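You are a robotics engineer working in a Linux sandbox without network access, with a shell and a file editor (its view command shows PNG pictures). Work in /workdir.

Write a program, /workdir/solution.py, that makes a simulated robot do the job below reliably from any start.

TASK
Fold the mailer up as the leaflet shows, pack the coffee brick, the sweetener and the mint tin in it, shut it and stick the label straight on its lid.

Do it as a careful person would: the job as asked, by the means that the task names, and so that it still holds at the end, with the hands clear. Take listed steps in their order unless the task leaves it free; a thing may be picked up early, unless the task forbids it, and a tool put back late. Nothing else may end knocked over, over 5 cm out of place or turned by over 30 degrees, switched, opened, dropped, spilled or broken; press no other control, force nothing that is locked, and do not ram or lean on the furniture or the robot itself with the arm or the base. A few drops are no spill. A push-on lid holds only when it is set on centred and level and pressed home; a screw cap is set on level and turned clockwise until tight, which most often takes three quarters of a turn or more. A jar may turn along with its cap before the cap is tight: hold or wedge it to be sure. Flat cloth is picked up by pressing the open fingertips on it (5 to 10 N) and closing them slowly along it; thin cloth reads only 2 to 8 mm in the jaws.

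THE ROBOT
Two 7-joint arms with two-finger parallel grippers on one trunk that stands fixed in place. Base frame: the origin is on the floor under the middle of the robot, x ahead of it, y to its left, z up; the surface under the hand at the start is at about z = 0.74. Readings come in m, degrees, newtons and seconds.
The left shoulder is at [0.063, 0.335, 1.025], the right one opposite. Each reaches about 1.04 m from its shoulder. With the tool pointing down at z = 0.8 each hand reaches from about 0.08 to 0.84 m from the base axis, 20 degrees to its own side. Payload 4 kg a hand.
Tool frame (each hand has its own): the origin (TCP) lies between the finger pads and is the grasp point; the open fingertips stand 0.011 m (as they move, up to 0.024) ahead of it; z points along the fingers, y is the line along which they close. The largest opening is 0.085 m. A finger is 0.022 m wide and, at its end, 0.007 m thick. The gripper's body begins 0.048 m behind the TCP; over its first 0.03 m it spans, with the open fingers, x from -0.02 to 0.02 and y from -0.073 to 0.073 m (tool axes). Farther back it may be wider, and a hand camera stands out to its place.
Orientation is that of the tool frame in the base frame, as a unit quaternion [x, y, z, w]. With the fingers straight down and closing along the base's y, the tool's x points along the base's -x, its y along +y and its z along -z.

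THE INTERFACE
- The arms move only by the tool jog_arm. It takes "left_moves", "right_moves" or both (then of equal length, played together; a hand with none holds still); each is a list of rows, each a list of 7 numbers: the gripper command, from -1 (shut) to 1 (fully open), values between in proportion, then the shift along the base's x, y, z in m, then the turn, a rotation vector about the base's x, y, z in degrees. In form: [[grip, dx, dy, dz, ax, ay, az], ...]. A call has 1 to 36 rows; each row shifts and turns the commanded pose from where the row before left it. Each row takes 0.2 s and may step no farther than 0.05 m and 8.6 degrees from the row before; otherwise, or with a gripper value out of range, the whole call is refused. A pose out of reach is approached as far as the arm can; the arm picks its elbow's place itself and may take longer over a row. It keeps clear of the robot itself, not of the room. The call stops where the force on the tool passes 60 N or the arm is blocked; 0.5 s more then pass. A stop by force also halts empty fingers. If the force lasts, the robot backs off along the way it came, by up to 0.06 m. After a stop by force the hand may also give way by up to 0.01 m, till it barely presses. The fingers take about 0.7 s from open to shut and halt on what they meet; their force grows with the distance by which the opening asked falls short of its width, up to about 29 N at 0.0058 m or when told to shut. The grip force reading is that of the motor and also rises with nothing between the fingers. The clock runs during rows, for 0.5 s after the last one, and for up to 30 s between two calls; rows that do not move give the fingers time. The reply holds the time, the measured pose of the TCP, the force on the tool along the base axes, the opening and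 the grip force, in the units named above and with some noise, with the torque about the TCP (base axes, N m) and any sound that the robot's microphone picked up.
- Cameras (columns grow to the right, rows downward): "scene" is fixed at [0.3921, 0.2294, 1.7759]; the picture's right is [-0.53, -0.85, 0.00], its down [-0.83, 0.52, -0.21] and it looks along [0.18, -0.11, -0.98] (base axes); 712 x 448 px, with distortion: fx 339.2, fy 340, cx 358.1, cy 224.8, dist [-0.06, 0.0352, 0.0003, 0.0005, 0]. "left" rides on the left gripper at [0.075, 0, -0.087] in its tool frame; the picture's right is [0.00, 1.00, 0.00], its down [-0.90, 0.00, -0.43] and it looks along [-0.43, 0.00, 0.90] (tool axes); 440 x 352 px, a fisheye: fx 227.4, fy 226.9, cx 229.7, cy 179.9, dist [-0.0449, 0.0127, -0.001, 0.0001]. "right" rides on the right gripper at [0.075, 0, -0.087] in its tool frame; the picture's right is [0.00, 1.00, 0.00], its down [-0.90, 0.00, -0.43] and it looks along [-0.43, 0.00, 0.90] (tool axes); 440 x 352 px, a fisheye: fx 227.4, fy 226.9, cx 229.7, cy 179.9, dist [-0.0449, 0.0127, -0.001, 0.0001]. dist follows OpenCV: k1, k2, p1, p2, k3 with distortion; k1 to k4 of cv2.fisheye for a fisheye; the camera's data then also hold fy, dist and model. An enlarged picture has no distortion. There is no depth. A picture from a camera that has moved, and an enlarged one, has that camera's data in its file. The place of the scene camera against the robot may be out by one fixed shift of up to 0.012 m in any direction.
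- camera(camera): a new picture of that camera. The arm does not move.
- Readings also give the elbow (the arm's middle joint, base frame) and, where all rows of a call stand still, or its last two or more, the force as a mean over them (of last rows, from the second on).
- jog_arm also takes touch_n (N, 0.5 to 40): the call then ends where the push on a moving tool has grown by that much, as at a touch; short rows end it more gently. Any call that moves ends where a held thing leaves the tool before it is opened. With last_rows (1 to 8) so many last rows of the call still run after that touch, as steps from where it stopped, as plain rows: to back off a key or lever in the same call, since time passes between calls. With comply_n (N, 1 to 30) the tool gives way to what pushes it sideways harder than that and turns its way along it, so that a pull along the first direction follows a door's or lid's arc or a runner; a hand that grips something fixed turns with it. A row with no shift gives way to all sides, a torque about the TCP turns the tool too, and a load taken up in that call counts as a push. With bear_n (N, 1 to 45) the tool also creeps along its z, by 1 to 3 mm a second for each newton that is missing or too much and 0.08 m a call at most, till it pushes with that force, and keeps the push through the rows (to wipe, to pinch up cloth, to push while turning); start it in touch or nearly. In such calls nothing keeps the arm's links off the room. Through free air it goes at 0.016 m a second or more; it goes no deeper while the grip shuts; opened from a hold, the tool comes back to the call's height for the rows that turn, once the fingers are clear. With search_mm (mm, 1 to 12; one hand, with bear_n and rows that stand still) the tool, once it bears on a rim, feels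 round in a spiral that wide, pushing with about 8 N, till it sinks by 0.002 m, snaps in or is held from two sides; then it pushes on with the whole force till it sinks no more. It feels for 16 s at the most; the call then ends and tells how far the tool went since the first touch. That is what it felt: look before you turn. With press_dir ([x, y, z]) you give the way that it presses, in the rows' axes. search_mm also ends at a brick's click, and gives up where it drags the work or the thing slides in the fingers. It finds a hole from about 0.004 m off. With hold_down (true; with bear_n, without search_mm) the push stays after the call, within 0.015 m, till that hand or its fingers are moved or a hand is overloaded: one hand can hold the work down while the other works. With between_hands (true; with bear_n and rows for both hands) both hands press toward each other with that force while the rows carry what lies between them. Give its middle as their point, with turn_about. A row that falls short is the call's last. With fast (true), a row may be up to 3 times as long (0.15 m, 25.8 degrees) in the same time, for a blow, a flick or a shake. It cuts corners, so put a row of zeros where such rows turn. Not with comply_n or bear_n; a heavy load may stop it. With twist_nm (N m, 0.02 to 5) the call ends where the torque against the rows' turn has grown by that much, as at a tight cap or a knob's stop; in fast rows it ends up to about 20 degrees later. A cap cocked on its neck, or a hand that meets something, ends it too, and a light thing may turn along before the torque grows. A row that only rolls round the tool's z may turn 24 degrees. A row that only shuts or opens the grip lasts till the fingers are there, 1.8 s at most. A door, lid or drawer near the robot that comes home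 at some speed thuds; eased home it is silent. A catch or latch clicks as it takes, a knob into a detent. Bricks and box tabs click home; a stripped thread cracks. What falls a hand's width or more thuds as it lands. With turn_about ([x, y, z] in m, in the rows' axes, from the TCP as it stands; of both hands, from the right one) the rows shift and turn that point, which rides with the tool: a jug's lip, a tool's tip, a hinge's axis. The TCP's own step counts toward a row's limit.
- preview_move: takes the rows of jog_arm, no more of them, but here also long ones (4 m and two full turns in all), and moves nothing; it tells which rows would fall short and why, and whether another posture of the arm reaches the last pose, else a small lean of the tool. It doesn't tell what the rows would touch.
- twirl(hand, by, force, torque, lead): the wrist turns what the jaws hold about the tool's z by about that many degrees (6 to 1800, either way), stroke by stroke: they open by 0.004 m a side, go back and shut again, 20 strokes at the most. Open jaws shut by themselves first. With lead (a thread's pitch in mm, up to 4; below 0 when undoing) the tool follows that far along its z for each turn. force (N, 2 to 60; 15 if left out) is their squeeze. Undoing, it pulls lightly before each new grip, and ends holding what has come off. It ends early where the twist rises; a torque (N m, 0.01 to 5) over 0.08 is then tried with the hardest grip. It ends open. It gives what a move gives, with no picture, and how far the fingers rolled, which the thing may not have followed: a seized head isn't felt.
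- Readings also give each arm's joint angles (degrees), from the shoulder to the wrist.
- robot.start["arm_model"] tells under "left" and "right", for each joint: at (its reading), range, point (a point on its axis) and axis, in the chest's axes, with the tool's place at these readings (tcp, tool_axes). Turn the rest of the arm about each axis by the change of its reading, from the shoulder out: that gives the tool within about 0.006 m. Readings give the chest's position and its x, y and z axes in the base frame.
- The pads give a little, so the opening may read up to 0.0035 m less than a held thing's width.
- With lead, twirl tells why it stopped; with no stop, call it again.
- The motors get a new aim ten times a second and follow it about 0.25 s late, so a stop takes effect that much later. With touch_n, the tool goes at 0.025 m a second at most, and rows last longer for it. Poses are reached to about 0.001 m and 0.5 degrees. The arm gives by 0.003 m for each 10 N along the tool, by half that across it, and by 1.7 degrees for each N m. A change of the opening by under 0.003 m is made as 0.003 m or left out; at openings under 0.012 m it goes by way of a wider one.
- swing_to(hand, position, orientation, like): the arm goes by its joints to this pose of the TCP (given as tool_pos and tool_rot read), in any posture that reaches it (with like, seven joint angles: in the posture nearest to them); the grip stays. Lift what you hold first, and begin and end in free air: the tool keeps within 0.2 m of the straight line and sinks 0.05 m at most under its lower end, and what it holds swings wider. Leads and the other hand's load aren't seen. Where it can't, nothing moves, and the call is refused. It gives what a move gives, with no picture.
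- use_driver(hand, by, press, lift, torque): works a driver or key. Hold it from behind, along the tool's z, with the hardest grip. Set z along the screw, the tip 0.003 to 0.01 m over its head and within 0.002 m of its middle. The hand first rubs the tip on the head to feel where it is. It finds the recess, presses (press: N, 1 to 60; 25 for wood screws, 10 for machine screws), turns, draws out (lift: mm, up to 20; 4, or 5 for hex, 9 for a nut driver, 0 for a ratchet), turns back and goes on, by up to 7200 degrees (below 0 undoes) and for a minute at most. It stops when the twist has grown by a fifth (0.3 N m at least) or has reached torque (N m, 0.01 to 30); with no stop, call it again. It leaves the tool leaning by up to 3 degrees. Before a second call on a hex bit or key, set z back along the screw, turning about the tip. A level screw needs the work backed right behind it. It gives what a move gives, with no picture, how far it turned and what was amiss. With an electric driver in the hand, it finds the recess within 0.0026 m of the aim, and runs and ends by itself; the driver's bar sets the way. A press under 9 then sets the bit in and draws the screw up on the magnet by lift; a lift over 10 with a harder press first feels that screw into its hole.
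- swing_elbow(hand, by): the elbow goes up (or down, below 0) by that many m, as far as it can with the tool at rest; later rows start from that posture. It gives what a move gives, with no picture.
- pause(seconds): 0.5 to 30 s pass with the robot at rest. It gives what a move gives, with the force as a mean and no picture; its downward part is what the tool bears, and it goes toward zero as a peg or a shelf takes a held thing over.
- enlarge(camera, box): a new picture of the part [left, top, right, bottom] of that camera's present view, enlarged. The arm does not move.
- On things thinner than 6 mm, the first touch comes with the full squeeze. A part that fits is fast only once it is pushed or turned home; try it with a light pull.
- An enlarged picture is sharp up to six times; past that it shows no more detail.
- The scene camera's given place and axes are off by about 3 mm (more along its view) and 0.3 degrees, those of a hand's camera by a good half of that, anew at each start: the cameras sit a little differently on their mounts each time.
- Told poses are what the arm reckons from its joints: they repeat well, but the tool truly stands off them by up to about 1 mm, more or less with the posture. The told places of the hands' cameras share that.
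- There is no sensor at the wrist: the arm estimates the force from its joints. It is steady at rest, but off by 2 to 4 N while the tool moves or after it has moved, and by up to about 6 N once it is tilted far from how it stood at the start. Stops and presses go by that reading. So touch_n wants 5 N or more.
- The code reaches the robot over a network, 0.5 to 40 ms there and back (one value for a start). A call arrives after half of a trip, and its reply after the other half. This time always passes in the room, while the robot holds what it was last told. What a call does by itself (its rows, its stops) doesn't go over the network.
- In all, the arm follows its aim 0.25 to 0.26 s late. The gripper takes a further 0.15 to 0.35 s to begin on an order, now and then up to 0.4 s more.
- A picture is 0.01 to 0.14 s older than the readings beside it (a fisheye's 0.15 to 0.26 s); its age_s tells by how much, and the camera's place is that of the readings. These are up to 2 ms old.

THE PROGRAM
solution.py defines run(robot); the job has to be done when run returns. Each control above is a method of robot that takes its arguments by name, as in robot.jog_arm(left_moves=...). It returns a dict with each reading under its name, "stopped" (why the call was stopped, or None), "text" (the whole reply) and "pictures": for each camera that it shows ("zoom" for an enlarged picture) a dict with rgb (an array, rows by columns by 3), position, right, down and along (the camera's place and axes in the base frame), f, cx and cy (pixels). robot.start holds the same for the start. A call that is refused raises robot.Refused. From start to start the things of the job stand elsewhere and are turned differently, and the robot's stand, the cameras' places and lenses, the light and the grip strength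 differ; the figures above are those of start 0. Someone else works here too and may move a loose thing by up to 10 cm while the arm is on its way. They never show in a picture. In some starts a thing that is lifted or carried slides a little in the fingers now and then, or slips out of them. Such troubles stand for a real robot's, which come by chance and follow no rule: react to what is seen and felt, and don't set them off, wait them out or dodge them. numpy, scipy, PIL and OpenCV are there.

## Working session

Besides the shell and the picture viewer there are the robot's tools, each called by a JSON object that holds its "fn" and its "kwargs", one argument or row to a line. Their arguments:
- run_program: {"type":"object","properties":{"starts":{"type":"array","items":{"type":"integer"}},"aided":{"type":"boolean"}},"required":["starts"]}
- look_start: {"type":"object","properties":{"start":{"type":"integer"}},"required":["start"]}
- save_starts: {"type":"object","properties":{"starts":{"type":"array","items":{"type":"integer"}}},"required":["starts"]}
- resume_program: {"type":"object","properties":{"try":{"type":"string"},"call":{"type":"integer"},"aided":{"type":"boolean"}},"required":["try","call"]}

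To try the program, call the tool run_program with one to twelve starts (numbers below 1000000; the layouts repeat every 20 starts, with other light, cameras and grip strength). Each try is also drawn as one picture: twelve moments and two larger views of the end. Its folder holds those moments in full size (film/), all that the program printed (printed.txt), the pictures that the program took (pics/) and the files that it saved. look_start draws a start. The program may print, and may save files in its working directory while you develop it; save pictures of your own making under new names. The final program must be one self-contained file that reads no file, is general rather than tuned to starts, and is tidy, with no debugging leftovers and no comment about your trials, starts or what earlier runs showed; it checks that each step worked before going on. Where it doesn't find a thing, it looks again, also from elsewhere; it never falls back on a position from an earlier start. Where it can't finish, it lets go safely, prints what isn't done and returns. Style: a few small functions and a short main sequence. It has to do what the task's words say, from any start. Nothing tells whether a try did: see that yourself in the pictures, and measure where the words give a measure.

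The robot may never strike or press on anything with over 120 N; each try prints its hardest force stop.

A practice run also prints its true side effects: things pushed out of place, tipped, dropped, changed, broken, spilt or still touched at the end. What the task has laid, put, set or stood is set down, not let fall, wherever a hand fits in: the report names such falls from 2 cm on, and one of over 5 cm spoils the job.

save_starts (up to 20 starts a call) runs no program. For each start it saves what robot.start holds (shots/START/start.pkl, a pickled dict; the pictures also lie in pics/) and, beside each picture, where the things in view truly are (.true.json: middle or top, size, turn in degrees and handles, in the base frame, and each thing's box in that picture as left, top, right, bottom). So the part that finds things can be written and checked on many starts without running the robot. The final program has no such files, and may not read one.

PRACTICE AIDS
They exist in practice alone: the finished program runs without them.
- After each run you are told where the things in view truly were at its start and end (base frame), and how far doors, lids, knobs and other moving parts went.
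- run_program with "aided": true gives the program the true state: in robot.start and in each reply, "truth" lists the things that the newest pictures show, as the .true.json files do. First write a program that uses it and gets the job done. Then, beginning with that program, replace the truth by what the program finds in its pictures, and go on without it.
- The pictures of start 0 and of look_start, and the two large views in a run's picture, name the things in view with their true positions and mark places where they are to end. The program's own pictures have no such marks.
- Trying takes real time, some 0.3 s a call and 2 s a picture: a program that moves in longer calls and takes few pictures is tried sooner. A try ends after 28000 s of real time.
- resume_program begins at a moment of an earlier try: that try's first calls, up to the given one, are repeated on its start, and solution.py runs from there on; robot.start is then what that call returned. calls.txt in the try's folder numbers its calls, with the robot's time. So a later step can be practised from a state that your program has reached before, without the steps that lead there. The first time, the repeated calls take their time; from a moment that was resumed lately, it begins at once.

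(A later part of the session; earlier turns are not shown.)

```bash
cd /workdir && cat src/d_steps.py | sed -n 420,901p
```

```text
    def straddle(wall, radius, offset, lean, gap, speed=60):
        finger = (103.2, 1.2) + radius * np.array([cos(wall), sin(wall)])
        finger += offset * np.array([-sin(wall), cos(wall)])
        x, z = finger + gap / 2 * np.array([-cos(lean), sin(lean)])
        hand.to((x, 0, z), (turn(Y * lean) @ (0, 0.4, -1), AHEAD), gap, speed)

    hold(job, job.other(hand), *ON_FLOOR)
    straddle(50, 110, -12, 50, 50, speed=150)
    for place in ((50, 70, -12, 50, 50), (50, 55, -9, 50, 50), (70, 55, -2, 50, 50), (87, 55, -2, 45, 50),
                  (87, 55, -2, 30, 50), (87, 55, -2, 15, 50), (87, 50, -2, 5, 50), (87, 38, -2, 0, 46),
                  (88, 28, -2, 0, 36), (90, 22, -2, 0, 24)):
        straddle(*place)
    hand.wait(2).to((97, 0, 20), gap=16, speed=30, wait=4).to((99.5, 0, 20), gap=11, speed=30, wait=5)
    hand.to((99.5, 0, 5), speed=20, wait=3).grip(0, wait=3)
    job.clicks = 0
    job.go()
    for gap in (0, 13, 0, 0, 16, 0):
        if job.clicks < 2:
            hand.grip(gap, wait=11)
            job.bear(hand, 44, DOWN)
    hand.to((100, 0, 25), gap=30, speed=40, wait=2)
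    job.go()
    hand.sync()
    hand.to((100, -20, 150))
    if job.clicks:
        job.walls.add(hand)
        job.edges = np.vstack([FRONT_WALL] + [side_edges(job, each) for each in job.hands])
    return job.clicks > 0


# ---------------------------------------------------------------- packing

LENGTHWISE = (((0, 0.4, -1), AHEAD), ((0, 0.15, -1), -AHEAD))
PACKING = {  # where the left hand lowers a good, the x that it slides it to, and the tool's facings
    "coffee brick": ((-34, 2), -34, LENGTHWISE),
    "sweetener": ((32, 2), 11, LENGTHWISE),
    "mint tin": ((65, -4), 47, (UPRIGHT, ((0.4, 0, -1), OUT))),
}
ASIDE = 300  # the left hand's x at which it clears the wing of the upright lid


def way_past_lid(job, name, height):
    """The left hand's point between the mailer's side and a good."""
    x, y, _ = job.box.from_base(job.goods[name].origin) * job.left.mirror
    return max(x, ASIDE), min(y, 170), height


def stand_aside(job):
    job.left.release().rise(115).to((ASIDE, -40, 150), UPRIGHT, 80, FAST)
    job.look()


def choose_grip(job, name):
    """The tool's axes for picking a good up, and its facing for setting it down in the box."""
    hand, good, options = job.left, job.goods[name], []
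    length, width, _ = GOODS[name]
    spins = np.arange(0, 360, 15) if length == width else good.yaw - job.box.yaw + np.array([90, -90])
    others = [each.origin for each in job.goods.values() if each is not good]
    for rank, facing in enumerate(PACKING[name][2]):
        for spin in spins:
            axes = turn(Z * spin) @ job.box.axes @ tool(*(hand.mirror * way for way in facing))
            poses = [pose_of(good.origin + z * Z, axes) for z in (7, 130)]
            reaches = np.array([np.linalg.norm(hand.wrist(pose)) for pose in poses])
            cost = 5 * np.sum(np.maximum(0, np.maximum(300 - reaches, reaches - 680)))
            cost += 10 * max(0, abs(hand.roll(poses[0])) - 145) + abs(wrap(spin)) / 5 + 40 * rank
            for finger, other in itertools.product((-42, 42), others):
                cost += 3 * max(0, 60 - np.linalg.norm(good.origin + finger * axes[:, 1] - other))
            options.append((cost, axes, facing))
    return min(options, key=lambda option: option[0])[1:]


def locate_good(job, name):
    """Search for a good, from other places too."""
    places = [(380, 380, 270), (620, 230, 250), (480, 80, 300)]
    while name not in find_goods(job, job.picture("scene"), job.picture("left")):
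        if not places:
            raise Blocked(f"the {name} does not show")
        place = places.pop(0)
        job.left.rise(place[2]).reach(place, tool(DOWN, Y), speed=FAST)
        job.stand()


def hover_over(job, name):
    """Bring the open hand over a good and find it from there; None if it does not show."""
    span = np.arange(-130, 131, 10)
    job.left.to(way_past_lid(job, name, 150), speed=FAST)
    for _ in range(TRIES):
        axes, _ = choose_grip(job, name)
        last = job.goods[name]
        job.left.reach(last.origin + 130 * Z, axes, 80, FAST)
        job.stand()
        good = find_good([job.picture("left")], name, grid(last.x + span, last.y + span))
        if good is None:
            return None
        job.goods[name] = good
        if np.linalg.norm(good.origin - last.origin) < 25:
            return choose_grip(job, name)
    return None


def pick(job, name):
    """Take a good by its long sides; the facing to set it down with, or None if it is not held."""
    hand, grip = job.left, hover_over(job, name)
    if grip is None:
        return None
    axes, facing = grip
    spot = job.goods[name].origin
    hand.reach(spot + 60 * Z, axes).reach(spot + 7 * Z, axes, speed=120).grip(0).rise(48, 100)
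    job.go()
    if hand.loaded and hand.opening < GOODS[name][1] + 8:
        return facing
    hand.reach(spot + 8 * Z, axes, speed=60).grip(85)
    return None


def put_back(job, name):
    """Set a good that is still in the hand down where it was taken from."""
    hand, spot = job.left, job.goods[name].origin
    if hand.loaded:
        axes, _ = choose_grip(job, name)
        hand.rise(110).path([(ASIDE, -20, 110), way_past_lid(job, name, 48)])
        hand.reach(spot + 48 * Z, axes).reach(spot + 8 * Z, axes, speed=80).grip(85)
        job.go()


def bring(job, name, facing):
    """Carry the held good low over the table and just over the wall; False if it is lost."""
    hand, ((x, y), _, _), known = job.left, PACKING[name], job.box
    front = GOODS[name][0] / 2 - 55  # as far from the lid as the front wall allows
    hand.to(way_past_lid(job, name, 48)).to((ASIDE, front, 48), facing)
    job.look()
    if lies_at(job, known, 6, 3):  # the earlier look had the better view
        job.box = known
    if hand.loaded:
        hand.to((ASIDE, front, 48), facing)
        hand.path([(200, front, 52), (160, front, 98), (x, front, 98)], FAST, wait=1)
        hand.path([(x, y, 72), (x, y, 52)], FAST)
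        job.go()
    return hand.loaded


def set_down(job, name, facing, off_centre=0):
    """Set the held good down in its place, on whatever lies there if need be."""
    hand, ((x, y), slid, _) = job.left, PACKING[name]
    free, y = hand.force[2], y + off_centre / 2
    hand.to((x, y, 45), facing, speed=80).to((x, y, 25), speed=80)
    job.go()
    if hand.force[2] < free + 8:
        hand.to((x, y, 15), speed=80).to((slid, y, 15), speed=50, wait=1).to((slid, y, 10), wait=1)
        job.go()
    hand.grip(hand.opening + 6, wait=1).rise(80).to((hand.where[0], y - 35, 115))
    job.go()


def sight(job, name):
    """The left hand's x and y of a good in the box or by its left wall; endless if it is not there."""
    points = grid(np.arange(-96, 210, PLAN_STEP), np.arange(-100, 64, PLAN_STEP), 22)
    job.left.rise(115).to((25, -48, 115), UPRIGHT, 70)
    job.look()
    plan = likeness(job.pictures[1], name, job.box.to_base(points * job.left.mirror))
    seen = points[ndimage.grey_opening(plan, size=3) > 0.5, :2]
    return np.median(seen, 0) if len(seen) > 25 and np.median(seen[:, 1]) > -70 else (np.inf, 0)


def draw(job, x, y, shift):
    """Come in over the left wall, lay the shut fingertips on what lies at a point, and draw it along."""
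    hand = job.left
    hand.to((150, y, 115), gap=0).to((150, y, 80)).to((x, y, 80), speed=60, wait=1)
    job.go()
    hand.to((x, y, 12))
    with contextlib.suppress(Blocked):
        job.go(touch_n=6)
    hold(job, job.right, *ON_WALL)
    hand.wait(2).to(hand.where + shift, speed=30, wait=1)
    job.bear(hand, 8, DOWN)
    job.right.park()


def fell_in(job, name):
    """Whether a lost good is in the box; in it or beside it, it is drawn to where the fingers fit."""
    (place_x, place_y), _, _ = PACKING[name]
    length, width, _ = GOODS[name]
    x, y = sight(job, name)
    for _ in range(TRIES):
        if 108 < x < 160:
            draw(job, max(x, 119), max(y, -45), (185 - x) * X)
        elif x <= 108 and (x > max(42, place_x + 3) or y < -10 - (length - width) / 2):
            draw(job, min(x, 81), max(y, -45), (max(25, place_x - 5) - x, place_y - y, 0))
        else:
            break
        x, y = sight(job, name)
    if x > 108:
        stand_aside(job)
    return x <= 108


def reseat(job, name):
    """Take up a good that has fallen into the box and set it in its place, if the fingers fit round it."""
    hand, (length, width, _), facing = job.left, GOODS[name], PACKING[name][2][0]
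    floor = job.box.to_base(grid(np.arange(-70, 71, 10), np.arange(-40, 41, 10)))
    if (good := find_good(job.pictures[1:2], name, floor)) is None:
        return
    spin = wrap(2 * (good.yaw - job.box.yaw - 90)) / 2 if length > width else 0
    if abs(spin) > 35:
        return
    x, y, _ = job.box.from_base(good.origin) * hand.mirror
    forward = max(0, -8 - y)
    x, y = x + forward * sin(spin), y + forward
    hand.to((x, y - 30, 115), [turn(-spin * Z) @ way for way in facing], width + 12).to((x, y, 60))
    job.go()
    hand.to((x, y, 9))
    with contextlib.suppress(Blocked):
        job.go(touch_n=10)
    hand.grip(0).rise(45, 100)
    job.go()
    if hand.loaded:
        set_down(job, name, facing, forward)


def pack(job, name):
    """Put a good in the box, beside those that are in."""
    job.right.park()
    stand_aside(job)
    if name in job.lifted and fell_in(job, name):
        reseat(job, name)
    else:
        locate_good(job, name)
        try:
            if not (facing := pick(job, name)):
                return False
            job.lifted.add(name)
            if not bring(job, name, facing):
                return False
            set_down(job, name, facing)
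        except Blocked:
            put_back(job, name)
            raise
    if abs(sight(job, name)[0]) > 72:
        return False
    job.packed.add(name)
    del job.goods[name]
    return True


# ---------------------------------------------------------------- shutting

HINGE = np.array([66.5, 70.1])  # y and z of the lid's crease
LID_LENGTH, LID_TOP, LID_MIDDLE = 129.6, 71.3, 1.7


def fold_flap(job):
    """Bend the tuck flap down in front of the upright lid with one finger of the open hand."""
    hand = job.left

    def finger(*places):
        return [(0, y + 30, z - 6) for y, z in places]

    hand.rise(130).to((230, 0, 290), UPRIGHT, 60, FAST)
    hold(job, job.right, *ON_WALL)
    hand.path([(200, 120, 290)] + finger((85, 290)), FAST).path(finger((80, 246)))
    hand.path(finger((58, 244), (42, 238), (28, 222), (20, 200), (20, 178), (24, 166)), 60, wait=3)
    hand.path(finger((18, 185), (18, 215), (18, 270)), 100).to((230, 0, 270), speed=FAST)
    job.look()
    return True


def fold_wing(job, hand):
    """Bend a lid wing right over onto the lid, so that it springs back square."""
    def push(*angles, speed):
        for angle in angles:
            heading, offset = (np.interp(angle, (0, 60, 160), ends) for ends in ((0, 10, 50), (8, 6, 4)))
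            point = (92.5 + 48 * cos(angle) + offset * sin(angle),
                     66.5 - 48 * sin(angle) + offset * cos(angle), 130)
            hand.to(point, ((-cos(heading), sin(heading), -0.75), Z), speed=speed)

    hand.release().to((240, 0, 200), speed=FAST).to((240, 40, 200), ((-1, 0, -0.75), Z), 0)
    hold(job, job.other(hand), *ON_WALL)
    hand.path([(190, 100, 165), (143, 95, 130)])
    push(0, 20, 45, 70, 90, 120, 145, 165, 184, speed=80)
    hand.wait(3)
    push(160, 140, 115, 90, 75, speed=100)
    hand.to((220, -20, 190))
    job.look()
    return job.sees_past(*[(hand.side * 138, 66.5, z) for z in (125, 145, 165)])


def lid_axes(angle):
    """The lid's way from its crease, and its outward normal, in y and z; shut is at angle 0."""
    return np.array([-cos(angle), sin(angle)]), np.array([sin(angle), cos(angle)])


def shut_lid(job):
    """Lower the lid with one finger while the other tucks the flap in behind the front wall."""
    hand = job.right

    def move(middle, across, gap, speed):
        along = np.array([across[1], -across[0]])
        hand.to((0, *(middle + 12.5 * along)), ((0, *along), OUT), gap, speed, wait=1)

    def lower(angle, radius, tilt, speed):
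        way, normal = lid_axes(angle)
        across = np.array([cos(tilt), sin(tilt)])
        move(HINGE + radius * way + 1.2 * normal - 42 * across, across, 84, speed)

    def tuck(angle, flap, radius=48):
        way, normal = lid_axes(angle)
        down = 180 - angle + flap
        front = (HINGE + LID_LENGTH * way + radius * np.array([cos(down), sin(down)])
                 + 1.2 * np.array([sin(down), -cos(down)]))
        local = front - HINGE - 1.2 * normal
        back = HINGE + (local @ way - np.sqrt(82 ** 2 - (local @ normal) ** 2)) * way + 1.2 * normal
        move((front + back) / 2, unit(back - front), 82, 40)

    hand.to((230, 0, 270), speed=FAST).to((230, 0, 270), UPRIGHT, 84)
    hold(job, job.left, *ON_WALL)
    hand.to((0, 42, 270), speed=FAST).to((0, 42, 200))
    for place in ((88, 122, 0), (78, 120, -3), (70, 118, -10), (60, 112, -18)):
        lower(*place, speed=60)
    for place in ((50, 55), (46, 70), (40, 90), (34, 104), (30, 109), (26, 109), (22, 107, 38)):
        tuck(*place)
    for angle, tilt in ((18, 0), (12, -4), (6, -7), (0, -10), (-4, -10), (-8, -10)):
        lower(angle, 56, tilt, 40)
    hand.wait(2).to((0, -35, 115))
    job.go()
    hand.rise(140).to((230, -20, 200), UPRIGHT, speed=FAST)
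    job.left.release().rise(140).to((190, -20, 170), ((-1, 0, -1), OUT), speed=FAST)
    job.edges = np.vstack([job.edges, BACK_WALL])
    job.look()
    lid, over = (job.pictures[1].sample("card", job.box.to_base(grid((x,), (-45, -30, -15), z)))
                 for x, z in ((40, LID_TOP), (92, LID_TOP + 14)))
    return np.median(over) < 0.7 * np.median(lid)


# ---------------------------------------------------------------- labelling

SIDEWAYS = (-30, 60, 0, 105, -85, 75, -135)  # the right arm's joints with the fingers near level
PEEL = -15.8  # the y at which the label leaves the feeder; its front third stands free


def label_grip(frame, out, over, slope, y=PEEL, z=LABEL_TOP):
    """Tip and axes of the right hand at the label's front corner, when that is bent up by a slope."""
    inward, normal = np.array([0, cos(slope), -sin(slope)]), np.array([0, sin(slope), cos(slope)])
    axes = tool(cos(55) * inward - sin(55) * X, -cos(55) * X - sin(55) * inward)
    return frame.to_base((28, y, z) - out * inward + over * normal), frame.axes @ axes


def find_label(job, *cameras):
    """Find the label on its feeder anew; False if it does not lie where it was last seen."""
    job.stand()
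    pictures = [job.close_up(job.label.to_base(LABEL_TOP * Z), 130)] + list(map(job.picture, cameras))
    label, support = fit_edges(pictures, "light", LABEL, job.label)
    if support > SURE:
        job.label = label
        return True
    job.withdraw()
    locate_label(job, job.picture("scene"), job.picture("right"))
    return False


def take_label(job):
    """Pinch the label's free corner and peel it off the feeder."""
    hand = job.right.park()
    if not find_label(job, "right"):
        return False
    tip, axes = label_grip(job.label, 50, 3, 35)
    hand.grip(52, wait=0).swing(tip + 60 * Z, axes, SIDEWAYS)
    if not find_label(job, "right"):
        return False
    hand.reach(*label_grip(job.label, 50, 3, 35), speed=90).reach(*label_grip(job.label, 16, 3, 35), speed=80)
    job.go()
    hand.grip(0, wait=0)
    for out, over in ((19, 6), (22, 12)):
        hand.reach(*label_grip(job.label, out, over, 35), speed=30)
    job.go()
    if not 0.15 < hand.opening < 3:
        hand.reach(*label_grip(job.label, 16, 3, 35), speed=30).grip(52)
        hand.reach(*label_grip(job.label, 50, 3, 35), speed=60).rise(180)
        return False
    hand.reach(*label_grip(job.label, 16, 0, 40, -10, 170), wait=2)
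    job.go()
    return hand.opening > 0.15


def lay_label(job):
    """Let the label's far edge touch the lid, unroll the rest, and let go while it is pinned."""
    left, right = job.hands
    trail = 63.3  # the label's length behind the pinched third

    def grip(height, out=16, over=0):
        y = LID_MIDDLE + PEEL + trail - np.sqrt(trail ** 2 - min(height, 50) ** 2)
        return label_grip(job.box, out, over, 40, y, LID_TOP + height)

    left.to((150, 30, 170), ((-0.55, 0, -1), OUT), 0, FAST)
    right.swing(*grip(110), SIDEWAYS)
    job.look()
    if right.opening < 0.15:
        raise Unfinished("the label has slipped out of the fingers")
    right.reach(*grip(70))
    for height in (50, 42, 35, 25, 15, 7):
        right.reach(*grip(height), speed=60)
    job.go()
    left.path([(35, 29, 120), (25, 29, 84)]).to((25, 29, 71), speed=40, wait=2)
    job.go()
    right.reach(*grip(7, 16, 3), gap=12, wait=3).reach(*grip(7, 50, 3), speed=40)
    right.reach(*grip(45, 45), speed=100).reach(*grip(130))
    job.go()
    left.rise(100)
    return True


def press_label(job):
    """Press the label on, row by row, and see that it lies straight."""
    hand = job.left
    job.right.park()
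    hand.to((25, 29, 100), UPRIGHT)
    job.go()
    for gap, depth, xs in ((0, 6, (0, 32, -32)), (57, 10.5, (-32, 0, 32))):
        hand.to((xs[0], LID_MIDDLE, LID_TOP + 14), gap=gap, wait=3)
        for x in xs:
            hand.path([(x, LID_MIDDLE, LID_TOP + 10), (x, LID_MIDDLE, LID_TOP + 2)], 100)
            hand.to((x, LID_MIDDLE, LID_TOP - depth), speed=40, wait=2).rise(LID_TOP + 10, 60)
    hand.park()
    job.look()
    edges = outline(LABEL_EDGES, low=LID_TOP, high=LID_TOP)
    label, support = fit_edges(job.pictures, "light", edges, job.box)
    if support < SURE or abs(label.yaw - job.box.yaw) > 5:
        raise Unfinished("the label does not show straight on the lid")
    return True


# ---------------------------------------------------------------- the job

def attempt(job, placing, step, *arguments):
    """Do a step until its check holds; before each new try, look afresh and place the mailer again."""
    trouble = None
    for _ in range(2 * TRIES if step in (slide_blank, pack) else TRIES):
        try:
            if trouble:
                job.withdraw()
                job.look()
                if placing[0] is not step:
                    attempt(job, placing, *placing)
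            if step(job, *arguments):
                return
            trouble = "its check failed"
        except Blocked as blocked:
            trouble = str(blocked)
    raise Unfinished(trouble)


def plan(job):
    """The steps in the leaflet's order, each after the one that places the mailer for it."""
    stages = [[(survey,)], [(slide_blank,), (crease_front_wall,)],
              [(place_for_flap,), (crease_flap,), (raise_lid,), (crease_back_wall,)]]
    for hand in (job.right, job.left):
        stages.append([(step, hand) for step in (place_for_side, fold_ears, square_walls,
                                                 crease_inner_wall, raise_outer_wall, roll_inner_wall)])
    stages += [[(pack, name)] for name in PACKING]
    stages.append([(place_for_lid,), (fold_flap,), (fold_wing, job.left), (fold_wing, job.right)])
    stages += [[(step,)] for step in (shut_lid, place_for_label, take_label, lay_label, press_label)]
    return [(stage[0], *step) for stage in stages for step in stage]


def give_up(job, steps, trouble):
    """Say what is left, take the hands away and open them."""
    print(f"Not done: {', '.join(step[1].__name__ for step in steps)} ({trouble})")
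    with contextlib.suppress(Blocked):
        job.withdraw()
        for hand in job.hands:
            hand.grip(85)
        job.go()


def run(robot):
    job = Job(robot)
    steps = plan(job)
    try:
        while steps:
            attempt(job, *steps[0])
            steps.pop(0)
    except (Unfinished, Blocked) as trouble:
        give_up(job, steps, trouble)
```

```bash
cd /workdir && cat src/a_base.py src/b_vision.py src/z_debug.py build.sh
```

```text
"""Fold a mailer, pack three goods in it, shut it and stick a label on its lid.

Lengths are in mm and heights are over the table. The mailer's frame has its origin in the middle
of the floor, x to the right and y toward the lid. A hand's moves are written for the right hand
and mirrored for the left one, so a positive x is always that hand's own side.
"""
import contextlib
import itertools
import re
import time

import cv2
import numpy as np
from scipy import ndimage
from scipy.spatial.transform import Rotation

TABLE = np.array([0.0, 0.0, 740.0])
X, Y, Z = np.eye(3)
SQUARE = -90.0  # yaw of a mailer whose front wall faces the robot
TRIES = 3


class Unfinished(Exception):
    """The job cannot go on."""


class Blocked(Exception):
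    """A move was stopped by something in its way."""


# ---------------------------------------------------------------- geometry

def sin(angle):
    return np.sin(np.radians(angle))


def cos(angle):
    return np.cos(np.radians(angle))


def wrap(angle):
    return (angle + 180) % 360 - 180


def bearing(vector):
    return np.degrees(np.arctan2(vector[1], vector[0]))


def unit(vector):
    return np.asarray(vector, float) / np.linalg.norm(vector)


def turn(rotation_vector):
    return Rotation.from_rotvec(rotation_vector, degrees=True).as_matrix()


def tool(along, camera):
    """Tool axes with the fingers pointing along one way and the camera on the given side."""
    z = unit(along)
    x = unit(camera - z * np.dot(camera, z))
    return np.column_stack([x, np.cross(z, x), z])


def grid(xs, ys, z=0.0):
    return np.stack(np.meshgrid(xs, ys, [z], indexing="ij"), -1)[:, :, 0].astype(float)


class Frame:
    """A place and a turn on the table."""

    def __init__(self, x, y, yaw, scale=1.0):
        self.x, self.y, self.yaw, self.scale = x, y, yaw, scale
        self.origin = np.array([x, y, 0.0])
        self.axes = turn(Z * yaw)

    def to_base(self, points):
        return self.origin + self.scale * np.asarray(points, float) @ self.axes.T

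    def from_base(self, points):
        return (np.asarray(points, float) - self.origin) @ self.axes / self.scale


# ---------------------------------------------------------------- vision

def outline(*chains, low=0.0, high=2.4, sides=(1,)):
    """Samples (x, y, low z, high z, outward x, outward y) of edges that run anticlockwise."""
    samples = []
    for chain, side in itertools.product(chains, sides):
        for start, end in zip(np.array(chain[:-1], float), np.array(chain[1:], float)):
            along, count = unit(end - start), max(1, int(np.linalg.norm(end - start) / 6))
            for x, y in np.linspace(start, end, count + 2)[1:-1]:
                samples.append((side * x, y, low, high, side * along[1], -along[0]))
    return np.array(samples)


def rectangle(length, width):
    return np.array([(-1, -1), (1, -1), (1, 1), (-1, 1), (-1, -1)]) * (length / 2, width / 2)


BOTH = (1, -1)
PANEL = ([(180, -64), (246, -61)], [(249, -47), (249, -23)], [(246, -21), (246, 21)],
         [(249, 23), (249, 47)], [(246, 61), (180, 64)])
PANELS = outline(*PANEL, sides=BOTH)
FLAT_FRONT = outline([(12, -135), (100, -135), (137, -131.5), (162, -118), (162, -72)], sides=BOTH)
FLAT_LID = outline([(162, 72), (162, 118), (137, 131.5)],
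                   [(118, 147), (135, 165), (152, 193), (152, 238), (92.5, 258.5)], sides=BOTH)
FLAT_FLAP = outline([(87.5, 270), (87.5, 303)], [(62, 328.5), (0, 328.5)], sides=BOTH)
BLANK = np.vstack([PANELS, FLAT_FRONT, FLAT_LID, FLAT_FLAP])
FRONT_WALL = outline([(12, -67.7), (98, -67.7)], high=69.7, sides=BOTH)
BACK_WALL = outline([(92, 67.7), (0, 67.7)], high=71.3, sides=BOTH)
INNER_FOOT = [(180.5, -60), (180.5, 60)]
SIDE_WALL = [(104.4, -66), (104.4, 66)]
LABEL_TOP = 75.0
LABEL_EDGES = rectangle(95, 95)
LABEL = outline(LABEL_EDGES, low=LABEL_TOP, high=LABEL_TOP)
FEEDER = outline([(60, -24), (60, 95), (-60, 95), (-60, -24)], high=LABEL_TOP)  # in the label's frame
PLAN_STEP = 4.0
PLAN = grid(np.arange(100, 1100, PLAN_STEP), np.arange(-640, 640, PLAN_STEP))
SURE = 0.35  # the support or score from which a fit is trusted
BLUE, BROWN = 0.3, 0.68  # on the card layer, the table lies under the one and card over the other
GOODS = {  # length, width, and how much a warmth and a greenness look like it (1 is fully)
    "coffee brick": (82, 48, lambda warm, green: (warm > 0.6) * (-green - 0.03) / 0.2),
    "sweetener": (76, 46, lambda warm, green: (warm > 0.75) * (green - 0.05) / 0.18),
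    "mint tin": (51, 51, lambda warm, green: (warm < 0.6) * (green - 0.05) / 0.3),
}


class Picture:
    """A camera's picture as layers of light and of colour, measured from the table's blue."""

    def __init__(self, data):
        self.data = data
        self.position = 1000 * np.array(data["position"]) - TABLE
        self.axes = np.array([data["right"], data["down"], data["along"]], float)
        smooth = cv2.GaussianBlur(np.asarray(data["rgb"], np.float32), (0, 0), 0.8) + 8
        red, _, blue = np.moveaxis(np.log(smooth), -1, 0)
        layers = {"light": np.minimum(red, blue), "card": red - blue}
        red, green, blue = np.moveaxis(np.log(-np.log(1 - smooth / 265)), -1, 0)  # highlights unbleached
        layers.update(warm=red - blue, green=green - (red + blue) / 2)
        table = layers["card"] < np.percentile(layers["card"][::4, ::4], 15)
        self.layers = {name: layer - np.median(layer[table]) for name, layer in layers.items()}
        self.layers["card"] /= np.clip(np.percentile(self.layers["card"][::4, ::4], 88), 0.45, 0.72)

    def correct(self, seen, true):
        """Move the camera so that what it saw at one frame lies at the other."""
        self.position = true.to_base(seen.from_base(self.position))
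        self.axes = self.axes @ seen.axes @ true.axes.T
        return self

    def hide(self, centres, radius):
        """Blank out what lies behind balls of this radius."""
        for centre, u, v in zip(centres, *np.nan_to_num(self.pixels(centres), nan=-1e4)):
            size = self.data["f"] * radius / np.linalg.norm(centre - self.position)
            for layer in self.layers.values():
                cv2.circle(layer, (int(u), int(v)), int(size), np.nan, cv2.FILLED)

    def pixels(self, points):
        x, y, z = np.moveaxis((points - self.position) @ self.axes.T, -1, 0)
        z = np.where(z > 1, z, np.nan)
        u, v, k = x / z, y / z, self.data.get("dist")
        r2 = u * u + v * v + 1e-12
        if self.data.get("model") == "fisheye":
            t = np.arctan(np.sqrt(r2))
            stretch = t * np.polyval([k[3], k[2], k[1], k[0], 1], t * t) / np.sqrt(r2)
            u, v = u * stretch, v * stretch
        elif k is not None:
            stretch = np.polyval([k[4], k[1], k[0], 1], r2)
            u, v = (u * stretch + 2 * k[2] * u * v + k[3] * (r2 + 2 * u * u),
                    v * stretch + 2 * k[3] * u * v + k[2] * (r2 + 2 * v * v))
        return (self.data["f"] * u + self.data["cx"] - 0.5,
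                self.data.get("fy", self.data["f"]) * v + self.data["cy"] - 0.5)

    def sample(self, layer, points):
        """The layer's values where the points show; NaN outside the picture."""
        u, v = np.nan_to_num(self.pixels(points), nan=-9)
        return ndimage.map_coordinates(self.layers[layer], [v, u], order=1, cval=np.nan)


def silhouette(picture, frame, edges):
    """The edges as points and normals in the frame: a wall's foot from outside, else its top."""
    normals = np.column_stack([edges[:, 4:], np.zeros(len(edges))])
    points = edges[:, :3].copy()
    inside = np.sum((frame.from_base(picture.position) - points) * normals, 1) < 0
    points[inside, 2] = edges[inside, 3]
    known = np.isfinite(points[:, 2])
    return points[known], normals[known]


def edge_offsets(picture, layer, points, normals, reach):
    """How far out along each normal the thing's edge shows; NaN where it does not."""
    steps = np.arange(-reach - 4, reach + 4.1, 0.5)
    profile = picture.sample(layer, points[:, None] + steps[:, None] * normals[:, None])
    slope = np.nan_to_num(ndimage.gaussian_filter1d(profile, 2.0, order=1, mode="nearest"))
    best, rows = 8 + slope[:, 8:-8].argmin(1), np.arange(len(points))
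    inner, outer = profile[rows, best - 8], profile[rows, best + 8]
    if layer == "card":
        found = (inner > 0.55) & (outer < np.minimum(0.7, inner - 0.3))
    else:
        found = inner - outer > 0.15
    return np.where(found & (np.abs(steps[best]) < reach), steps[best], np.nan)


def fit_edges(pictures, layer, edges, frame, free_scale=False):
    """The nearby frame that fits the pictures, and how well they pin its weaker direction (1 is well)."""
    prior = np.diag([0.3, 0.3, 1e3, 2e3 if free_scale else 1e12])
    for reach in (14, 7, 4):
        rows, offsets = [], []
        for picture in pictures:
            p, n = silhouette(picture, frame, edges)
            offsets.append(edge_offsets(picture, layer, frame.to_base(p), n @ frame.axes.T, reach))
            rows.append(np.column_stack([n[:, :2], np.cross(p, n)[:, 2], np.sum(p * n, 1)]))
        rows, offsets = np.vstack(rows), np.concatenate(offsets)
        rows, offsets = rows[np.isfinite(offsets)], offsets[np.isfinite(offsets)]
        step = np.zeros(4)
        for width in np.geomspace(reach, 1.5, 6):
            weighted = rows.T / (1 + ((offsets - rows @ step) / width) ** 2) ** 2
            step = np.linalg.solve(weighted @ rows + prior, weighted @ offsets)
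        x, y, _ = frame.to_base([step[0], step[1], 0])
        frame = Frame(x, y, frame.yaw + np.degrees(step[2]), frame.scale + step[3])
    normals = rows[np.abs(offsets - rows @ step) < 2, :2]
    seen, known = (np.linalg.eigvalsh(each.T @ each)[0] for each in (normals, edges[:, 4:]))
    return frame, seen / known


def search(picture, plan, points, weights, centres, yaws):
    """The frame at which weighted points score most on a plan view of the picture, and that score."""
    plan, eye, best = np.nan_to_num(plan), picture.position, (None, -np.inf)
    centres = centres.reshape(-1, 1, 3)
    stretch = (eye[2] / (eye[2] - points[:, 2]))[:, None]
    for yaw in yaws:
        ground = eye[:2] + (centres + points @ turn(Z * yaw).T - eye)[..., :2] * stretch
        cells = np.rint((ground - PLAN[0, 0, :2]) / PLAN_STEP).astype(int)
        scores = plan.take(cells[..., 0] * plan.shape[1] + cells[..., 1], mode="clip") @ weights
        if scores.max() > best[1]:
            best = (Frame(*centres[scores.argmax(), 0, :2], yaw), scores.max())
    return best


def search_card(picture, edges, guess, spread, swing):
    """A rough frame of the mailer within so many mm and degrees of a guess."""
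    points, normals = silhouette(picture, guess, edges[::1 + len(edges) // 100])
    plan = np.clip((picture.sample("card", PLAN) - 0.45) / 0.25, -1, 1)
    weights = np.repeat([1.0, -1.0], len(points))
    for step, margin in ((12, 12), (3, 5)):
        span = np.arange(-spread, spread + 1, step)
        yaws = guess.yaw + np.arange(-swing, swing + 0.1, step / 3)
        probes = np.vstack([points - margin * normals, points + margin * normals])
        guess, _ = search(picture, plan, probes, weights, grid(guess.x + span, guess.y + span), yaws)
        spread, swing = 15, 5
    return guess


def search_square(picture, centres):
    """A rough frame of the label, as a white square whose turn is known to a quarter."""
    points, normals = silhouette(picture, Frame(0, 0, 0), LABEL[::2])
    probes = np.vstack([points - 7 * normals, points + 7 * normals])
    weights = np.repeat([1.0, -1.0], len(points))
    plan = ndimage.grey_closing(np.nan_to_num(picture.sample("light", PLAN)), size=3).clip(-0.2, 0.4)
    rough, _ = search(picture, plan, probes, weights, centres, np.arange(0, 90, 6))
    span = np.arange(-12, 13, 2)
    return search(picture, plan, probes, weights, grid(rough.x + span, rough.y + span),
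                  rough.yaw + np.arange(-8, 9, 2))[0]


def search_label(pictures, centres):
    """The label's frame, with y toward the dark feeder's body; None if it does not show."""
    def feeder_fit(frame):
        steps = []
        for picture in pictures:
            points, normals = silhouette(picture, frame, FEEDER)
            inner, outer = (picture.sample("light", frame.to_base(points + margin * normals))
                            for margin in (-6, 6))
            steps.append(np.clip(outer - inner, -0.3, 0.3) * (inner < 0))
        return np.nansum(steps)

    fits = [fit_edges([each], "light", LABEL, search_square(each, centres)) for each in pictures]
    label, support = max(fits, key=lambda fit: fit[1])
    turns = [Frame(label.x, label.y, wrap(label.yaw + 90 * quarter)) for quarter in range(4)]
    return max(turns, key=feeder_fit) if support > SURE else None


def likeness(picture, name, points):
    """How much a grid of points looks like a good, from 0 to 1, with its print filled in."""
    warm, green = (np.nan_to_num(picture.sample(layer, points)) for layer in ("warm", "green"))
    return ndimage.grey_closing(GOODS[name][2](warm, green).clip(0, 1), size=5)


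def find_good(pictures, name, centres):
    """The frame of a good near one of the centres, x along its length; None if it does not show."""
    length, width, _ = GOODS[name]
    edges, span, fits = outline(rectangle(length, width), low=15, high=15), np.arange(-9, 10, 1.5), []
    for picture in pictures:
        plan = likeness(picture, name, PLAN) + 0.15 * (picture.sample("warm", PLAN) > 0.3)
        points, normals = silhouette(picture, Frame(0, 0, 0), edges)
        probes = np.vstack([points * (0.5, 0.5, 1), points - 3 * normals, points + 6 * normals])
        weights = np.repeat([0.5, 0.5, -1], len(points)) / len(points)
        rough, _ = search(picture, plan, probes[::2], weights[::2], centres, np.arange(0, 180, 20))
        fits.append(search(picture, plan, probes, weights, grid(rough.x + span, rough.y + span),
                           rough.yaw + np.arange(-16, 17)))
    good, score = max(fits, key=lambda fit: fit[1])
    return good if score > SURE else None


def table_depth(picture):
    """Where the free table begins and ends in front of the robot."""
    table = picture.sample("card", PLAN) < BLUE
    table = ndimage.binary_opening(table, np.ones((3, 3)))
    xs, ys = PLAN[:, 0, 0], PLAN[0, :, 1]
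    near = xs[np.argmax(table[:, (ys > -400) & (ys < 300)].mean(1) > 0.12)]
    ends = xs[::-1][table[::-1, (ys > -150) & (ys < 100)].argmax(0)]
    return near, np.percentile(ends, 30)




# ================================================================ DEBUG LAYER
import pickle, os, traceback
from PIL import Image
np.set_printoptions(precision=1, suppress=True, linewidth=200)
LOG = open('log.txt', 'w')
def log(*a): LOG.write(' '.join(map(str, a)) + '\n'); LOG.flush()
S = dict(n=0, T={}, now={}, looks=0)
def f0(v): return ','.join('%.0f' % e for e in v)
def ab(n): return 'lid' if n == 'mailer lid' else ''.join(w[0] for w in n.split()[1:])
def note(r):
    t = r.get('truth')
    if t and r.get('pictures'):
        for x in (t if isinstance(t, list) else t['things']):
            o = S['T'].get(x['name'])
            if o and x['name'] in ('coffee brick', 'sweetener', 'mint tin', 'label feeder') and np.linalg.norm(np.subtract(o['centre'], x['centre'])) > 0.015:
                log('   MOVED', x['name'], f0(np.multiply(o['centre'], 1000)), '->', f0(np.multiply(x['centre'], 1000)), x['yaw'], x['tilt'])
            S['T'][x['name']] = x; S['now'][x['name']] = x
def terr(f, name, m=360):
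    t = S['T'].get(name)
    if t is None or f is None: return '%s: %s' % (name, f and f0((f.x, f.y, f.yaw)))
    return 'err %.1f,%.1f,%.1f' % (f.x - t['centre'][0] * 1000, f.y - t['centre'][1] * 1000, (f.yaw - t['yaw'] + m / 2) % m - m / 2)
def angles(): return ' '.join('%s=%.0f' % (ab(n), t['now']) for n, t in sorted(S['now'].items()) if 'now' in t and n.startswith('mailer') and abs(t['now']) > 2.5)
def hs(job, hands=None):
    return ' | '.join('%s %s e%s F%s o%.1f j%s' % (h.name[0], f0(h.where), f0((h.pose[:3] - h.aim[:3]) @ job.box.axes * h.mirror), f0(h.force), h.opening, f0(h.reading('joint angles'))) for h in hands or job.hands)
_call = Job.call
def call(job, control, **a):
    S['n'] += 1
    r = _call(job, control, **a); note(r)
    for l in r['text'].split('\n'):
        if ('out of reach' in l and not l.endswith('row 1')) or 'heard' in l: log('   TEXT #%d' % S['n'], l.replace('out of reach, approached as far as the arm can', 'SHORT').replace(' (1 is at the shoulder)', '')[:230])
    if r.get('stopped'): log('   STOP #%d' % S['n'], r['stopped'][:110])
    if control == 'swing_to': log('   swing #%d t=%.0f' % (S['n'], r['clock']), f0(r[a['hand'] + '_joint angles']))
    return r
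Job.call = call
_go = Job.go
def go(job, **o):
    hands = [h for h in job.hands if h.queue]
    _go(job, **o)
    if hands: log('    . #%d t=%.0f' % (S['n'], job.readings['clock']), hs(job, hands))
Job.go = go
_fit = fit_edges
def fit_edges(*a, **k):
    f, q = _fit(*a, **k); S['q'] = q; return f, q
_look = Job.look
def look(job, *a):
    S['now'] = {}
    try: return _look(job, *a)
    finally:
        S['looks'] += 1
        log('  look%d #%d t=%.0f' % (S['looks'], S['n'], job.readings['clock']), f0((job.box.x, job.box.y, job.box.yaw)), terr(job.box, 'mailer'), 'q=%.2f' % S['q'], angles())
        pickle.dump(dict(pics=[p.data for p in job.pictures], corr=[(c.x, c.y, c.yaw, c.scale) for c in job.correction], box=(job.box.x, job.box.y, job.box.yaw), edges=job.edges, T=S['T'], arms=[h.forearm() for h in job.hands]), open('look%02d.pkl' % S['looks'], 'wb'))
Job.look = look
_sees = Job.sees_past
def sees(job, *pts):
    r = _sees(job, *pts); log('  sees', r, *[' '.join('%.1f' % v for v in p.sample('card', job.box.to_base(pts))) + ' |' for p in job.pictures]); return r
Job.sees_past = sees
_cal = calibrate
def calibrate(job):
    _cal(job); a, b = job.correction; log('  calib', job.calibrated, f0((a.x - b.x, a.y - b.y)), '%.2f %.4f' % (a.yaw - b.yaw, a.scale), terr(job.box, 'mailer'))
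_fg = find_good
def find_good(p, name, area):
    f = _fg(p, name, area); log('  good', name, f and f0((f.x, f.y)), terr(f, name, 180)); return f
_fl = find_label
def find_label(job, *c):
    r = _fl(job, *c); log('  label', r, terr(job.label, 'label'), 'q=%.2f' % S['q']); return r
_fp = sight
def sight(job, name):
    p = _fp(job, name); t = S['T'].get(name)
    log('  sight #%d' % S['n'], name, f0(p), *(['true', f0(job.box.from_base(np.multiply(t['centre'], 1000) - TABLE) * job.left.mirror), t['yaw'], t['tilt']] if t else []))
    return p
FR = lambda f: f and (f.x, f.y, f.yaw, f.scale)
UF = lambda t: t and Frame(*t)
def save(job, k):
    pickle.dump(dict(n=S['n'], scene=job.scene.data, corr=list(map(FR, job.correction)), box=FR(job.box), label=FR(job.label), goods={k: FR(v) for k, v in job.goods.items()}, packed=list(job.packed), edges=job.edges, near=job.near, far=job.far, cal=job.calibrated, walls=[h.name for h in job.walls],
                     hands=[(h.gap, h.holds, h.queue, h.aim) for h in job.hands], T=S['T']), open('state%02d.pkl' % k, 'wb'))
def load(robot, path):
    d = pickle.load(open(path, 'rb'))
    robot.start['pictures'] = dict(scene=d['scene'])
    job = Job(robot)
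    job.correction = tuple(map(UF, d['corr'])); job.box = UF(d['box']); job.label = UF(d['label']); job.goods = {k: UF(v) for k, v in d['goods'].items()}
    job.packed = set(d.get('packed', ()))
    job.edges, job.near, job.far, job.calibrated = d['edges'], d['near'], d['far'], d['cal']; job.walls = {h for h in job.hands if h.name in d['walls']}
    for h, v in zip(job.hands, d['hands']): h.gap, h.holds, h.queue, h.aim = v
    S['n'], S['T'] = d['n'], d['T']
    return job
def run(robot):
    job = load(robot, RESUME % FIRST) if RESUME else Job(robot)
    if not RESUME: note(robot.start)
    try:
        for k, (placing, step, *args) in enumerate(plan(job)):
            if k < FIRST: continue
            if k > LAST: break
            save(job, k); S['k'] = k
            attempt(job, placing, step, *args)
            if step is survey: log('  near %.0f far %.0f label' % (job.near, job.far), terr(job.label, 'label'))
        EXTRA(job)
        log('END t=%.0f' % job.readings['clock'])
    except (Unfinished, Blocked) as e: log('UNFINISHED', e)
    except Exception: log(traceback.format_exc())
    save(job, 99)
def logged(step):
    def inner(job, *a):
        log('== %d %s %s #%d t=%.0f' % (S['k'], step.__name__, ' '.join(getattr(x, 'name', str(x)) for x in a), S['n'], job.readings['clock']))
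        S['tries'] = S.get('tries', 0) + 1 if S.get('last') == S['k'] else 1; S['last'] = S['k']
        if S['tries'] > DEBUG_TRIES + 2 * (step.__name__ in ('slide_blank', 'pack')): raise Unfinished('debug tries')
        try: r = step(job, *a)
        except Blocked as e: log('  BLOCKED', str(e)[:150], hs(job)); raise
        if not r: log('  FAILED')
        return r
    inner.__name__ = step.__name__
    return inner
for _n in 'survey slide_blank crease_front_wall place_for_flap crease_flap raise_lid crease_back_wall place_for_side fold_ears square_walls crease_inner_wall raise_outer_wall roll_inner_wall pack place_for_lid fold_flap fold_wing shut_lid place_for_label take_label lay_label press_label'.split(): globals()[_n] = logged(globals()[_n])
def EXTRA(job): pass
RESUME, FIRST, LAST, DEBUG_TRIES = None, 0, 99, 3
#!/bin/bash
# build.sh            -> clean program;  build.sh 'python lines' -> with debug layer
cd /workdir; cat src/a_base.py src/b_vision.py src/c_arms.py src/d_steps.py > solution.py
if [ $# -gt 0 ]; then cat src/z_debug.py >> solution.py; printf '%s\n' "$@" >> solution.py; fi
python3 -m py_compile solution.py && wc -l solution.py
```

```bash
cd /workdir && ls runs 2>/dev/null | tail -5; ls; cat sm.sh; ls -d */ | head -30
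```

```text
099_start119
099_start120
099_start121
099_start124
099_start129
__pycache__
build.sh
dev
last.sh
lg.sh
mont.py
pics
runs
shots
sm.sh
solution.py
sq.sh
src
src_092
src_098
start0
viz.py
#!/bin/bash
for d in runs/$1_start*; do echo "#### $d"; awk '/^==/{s=$2" "$3" "$4} /FAILED|BLOCKED|UNFIN|END|Trace|Error|SHORT|limit|blocked/{print s" :: "$0}' $d/log.txt | cut -c1-170; done
__pycache__/
dev/
pics/
runs/
shots/
src/
src_092/
src_098/
start0/
```

```bash
cd /workdir && tail -32 runs/099_start114/log.txt | cut -c1-220; echo; tail -30 runs/099_start113/log.txt | cut -c1-200; cat dev/arm.py | head -60
```

```text
== 29 lay_label  #327 t=677
    . #328 t=678 l 150,30,171 e-0,-0,1 F2,2,2 o0.0 j18,34,30,94,-48,70,-58
  BLOCKED it found no way there; nothing moved l 150,30,171 e-0,-0,1 F2,2,2 o0.0 j18,34,30,94,-48,70,-58 | r 453,132,180 e-1,-0,-0 F-2,0,1 o0.3 j-32,68,14,50,-68,108,-175
    . #330 t=680 l 151,30,291 e1,-0,1 F1,1,3 o0.0 j19,26,32,82,-42,84,-71
   TEXT #331 right hand SHORT: row 3 (row 3: joint 6, 7 at its end; short by 0.019 m and 0.0 degrees)
   TEXT #332 right hand SHORT: row 1 (row 1: joint 6, 7 at its end; short by 0.032 m and 1.0 degrees)
   TEXT #333 right hand SHORT: row 1 (row 1: joint 6, 7 at its end; short by 0.021 m and 0.0 degrees)
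   TEXT #334 right hand SHORT: row 1 (row 1: joint 6, 7 at its end; short by 0.018 m and 0.0 degrees)
   TEXT #335 right hand SHORT: row 1 (row 1: joint 6, 7 at its end; short by 0.038 m and 1.0 degrees)
   TEXT #336 right hand SHORT: row 1 (row 1: joint 6, 7 at its end; short by 0.024 m and 1.0 degrees)
   TEXT #337 right hand SHORT: row 1 (row 1: joint 6, 7 at its end; short by 0.023 m and 1.0 degrees)
   TEXT #338 right hand SHORT: row 1 (row 1: joint 6, 7 at its end; short by 0.022 m and 1.0 degrees)
   TEXT #339 right hand SHORT: row 1 (row 1: joint 6, 7 at its end; short by 0.021 m and 1.0 degrees)
    . #340 t=689 l 349,-109,270 e-1,0,0 F0,1,1 o0.0 j26,6,39,104,-4,72,-76
   swing #341 t=693 -32,8,-26,102,3,71,-85
    . #342 t=699 r 410,-112,270 e-1,-1,0 F0,-0,-1 o0.3 j4,6,14,103,-2,72,-79
   swing #343 t=701 -30,8,-24,102,3,72,-85
  look40 #346 t=701 510,31,-90 mailer: 510,31,-90 q=1.45 
== 29 lay_label  #346 t=701
    . #347 t=704 l 149,30,171 e-1,0,1 F-0,1,3 o0.0 j-22,36,-34,92,-12,54,-88
  BLOCKED it found no way there; nothing moved l 149,30,171 e-1,0,1 F-0,1,3 o0.0 j-22,36,-34,92,-12,54,-88 | r 410,-113,270 e-0,0,0 F-0,-1,1 o0.3 j-30,8,-24,102,3,72,-85
    . #349 t=706 l 150,30,291 e-0,0,1 F1,2,3 o0.0 j-23,29,-35,80,-13,72,-94
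    . #350 t=706 r 410,-114,290 e-0,-1,0 F-1,-1,-1 o0.3 j-30,7,-24,99,2,75,-84
    . #351 t=709 l 350,-108,271 e0,-0,1 F0,2,0 o0.0 j-31,8,-26,101,3,72,-85
   swing #352 t=709 -31,8,-26,101,4,72,-85
    . #353 t=710 r 410,-114,270 e-0,-1,0 F-0,-1,-0 o0.3 j-30,7,-24,102,3,72,-85
   swing #354 t=711 -30,7,-24,102,3,72,-85
  look41 #357 t=711 510,31,-90 mailer: 510,31,-90 q=1.48 
== 29 lay_label  #357 t=711
    . #358 t=714 l 150,29,170 e-0,-1,-0 F-0,2,2 o0.0 j-22,36,-34,92,-12,54,-89
  BLOCKED it found no way there; nothing moved l 150,29,170 e-0,-1,-0 F-0,2,2 o0.0 j-22,36,-34,92,-12,54,-89 | r 410,-113,271 e0,-0,-0 F-1,-1,0 o0.3 j-30,7,-24,102,3,72,-85
UNFINISHED it found no way there; nothing moved

   swing #324 t=681 -31,8,-25,102,3,72,-85
    . #325 t=687 r 409,-111,271 e-0,-1,1 F-1,1,0 o69.9 j-9,6,-1,102,0,72,-82
   swing #326 t=688 -32,8,-26,101,3,72,-85
  look40 #329 t=688 509,30,-89 mailer: 509,30,-89 q=1.48 
== 28 take_label  #329 t=688
    . #330 t=690 r 409,-113,270 e0,-0,0 F0,1,-0 o69.9 j-32,7,-26,102,4,71,-86
  label True label: 522,-296,-65 q=1.00
    . #333 t=691 r 409,-113,270 e0,-0,-0 F0,1,-1 o52.1 j-32,8,-26,102,4,72,-86
   swing #334 t=695 -32,54,12,93,-56,98,-143
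  label True label: 522,-296,-66 q=1.40
    . #337 t=697 r 363,-4,86 e-0,-0,-1 F1,-1,0 o52.1 j-31,64,11,89,-59,93,-139
    . #338 t=699 r 360,-3,93 e-3,1,-4 F-2,2,-15 o6.1 j-30,62,11,90,-60,93,-140
  FAILED
    . #339 t=700 l 351,-105,290 e-0,0,0 F-0,2,-3 o70.5 j-31,7,-25,99,3,75,-84
    . #340 t=705 r 363,-4,291 e0,-0,1 F-0,-1,-2 o69.9 j-30,42,12,88,-59,105,-158
    . #341 t=706 l 350,-105,269 e-1,-0,-1 F2,2,-1 o70.5 j-30,8,-25,102,3,71,-85
   swing #342 t=707 -30,8,-25,102,4,71,-85
    . #343 t=712 r 409,-114,271 e-0,-0,1 F-1,-0,-0 o69.9 j-10,6,-1,102,0,72,-81
   swing #344 t=714 -30,8,-24,102,3,71,-85
  look41 #347 t=714 509,30,-90 mailer: 509,30,-90 q=1.45 
== 28 take_label  #347 t=714
    . #348 t=716 r 410,-112,270 e-0,-0,0 F1,0,-1 o69.9 j-30,8,-24,102,3,72,-85
  label True label: 520,-295,-66 q=1.00
    . #351 t=717 r 410,-112,270 e-0,-0,0 F1,0,-1 o52.1 j-30,8,-24,102,3,72,-85
   swing #352 t=721 -33,53,12,95,-56,97,-142
  label True label: 520,-295,-67 q=1.23
    . #355 t=723 r 361,-5,86 e-0,0,-0 F0,-1,-1 o52.1 j-31,63,10,90,-60,92,-139
    . #356 t=725 r 359,-4,92 e-2,1,-5 F-3,4,-15 o6.5 j-31,62,10,91,-60,92,-139
  FAILED
UNFINISHED its check failed
# a joint-level model of one arm: FK from arm_model, least-norm IK
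import numpy as np
from scipy.spatial.transform import Rotation as Ro
def rod(a,t):
    K=np.array([[0,-a[2],a[1]],[a[2],0,-a[0]],[-a[1],a[0],0]]); return np.eye(3)+np.sin(t)*K+(1-np.cos(t))*K@K
class Arm:
    def __init__(s,m,chest=(0,0,1.025)):
        s.q0=np.radians(m['at']); s.q=s.q0.copy(); s.lim=np.radians(m['range']); s.P=np.array(m['point'])+chest
        s.A=np.array(m['axis']); s.A/=np.linalg.norm(s.A,axis=1)[:,None]; s.p0=np.array(m['tcp'])+chest; s.R0=Ro.from_matrix(np.array(m['tool_axes']).T).as_matrix()
    def fk(s,q):
        R,t=np.eye(3),np.zeros(3); ax=[];pt=[]
        for i in range(7):
            ax.append(R@s.A[i]); pt.append(R@s.P[i]+t); r=rod(s.A[i],q[i]-s.q0[i]); t=t+R@(s.P[i]-r@s.P[i]); R=R@r
        p=R@s.p0+t; ax=np.array(ax); pt=np.array(pt)
        return p,R@s.R0,np.vstack([np.cross(ax,p-pt).T,ax.T]),pt
    def solve(s,p,R,q,iters=6,lam=0.01,w=0.3,like=None,k=0.):
        for _ in range(iters):
            a,b,J,_p=s.fk(q); M=R@b.T; v=np.array([M[2,1]-M[1,2],M[0,2]-M[2,0],M[1,0]-M[0,1]])/2; n=np.linalg.norm(v); v=v*np.arctan2(n,(np.trace(M)-1)/2)/max(n,1e-12)
            e=np.r_[p-a,w*v]; J=J*np.array([1,1,1,w,w,w])[:,None]
            if np.linalg.norm(e)<2e-4 and not k: break
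            for _ in range(2):
                H=J.T@np.linalg.inv(J@J.T+lam**2*np.eye(6)); d=H@e
                if k: d=d+(np.eye(7)-H@J)@(like-q)*k
                out=(q+d<s.lim[:,0])|(q+d>s.lim[:,1])
                if not out.any(): break
                J=J*~out
            q=np.clip(q+d/max(1,abs(d).max()/.25),*s.lim.T)
        return q,np.linalg.norm(e[:3])*1000,np.degrees(np.linalg.norm(e[3:])/w)
```

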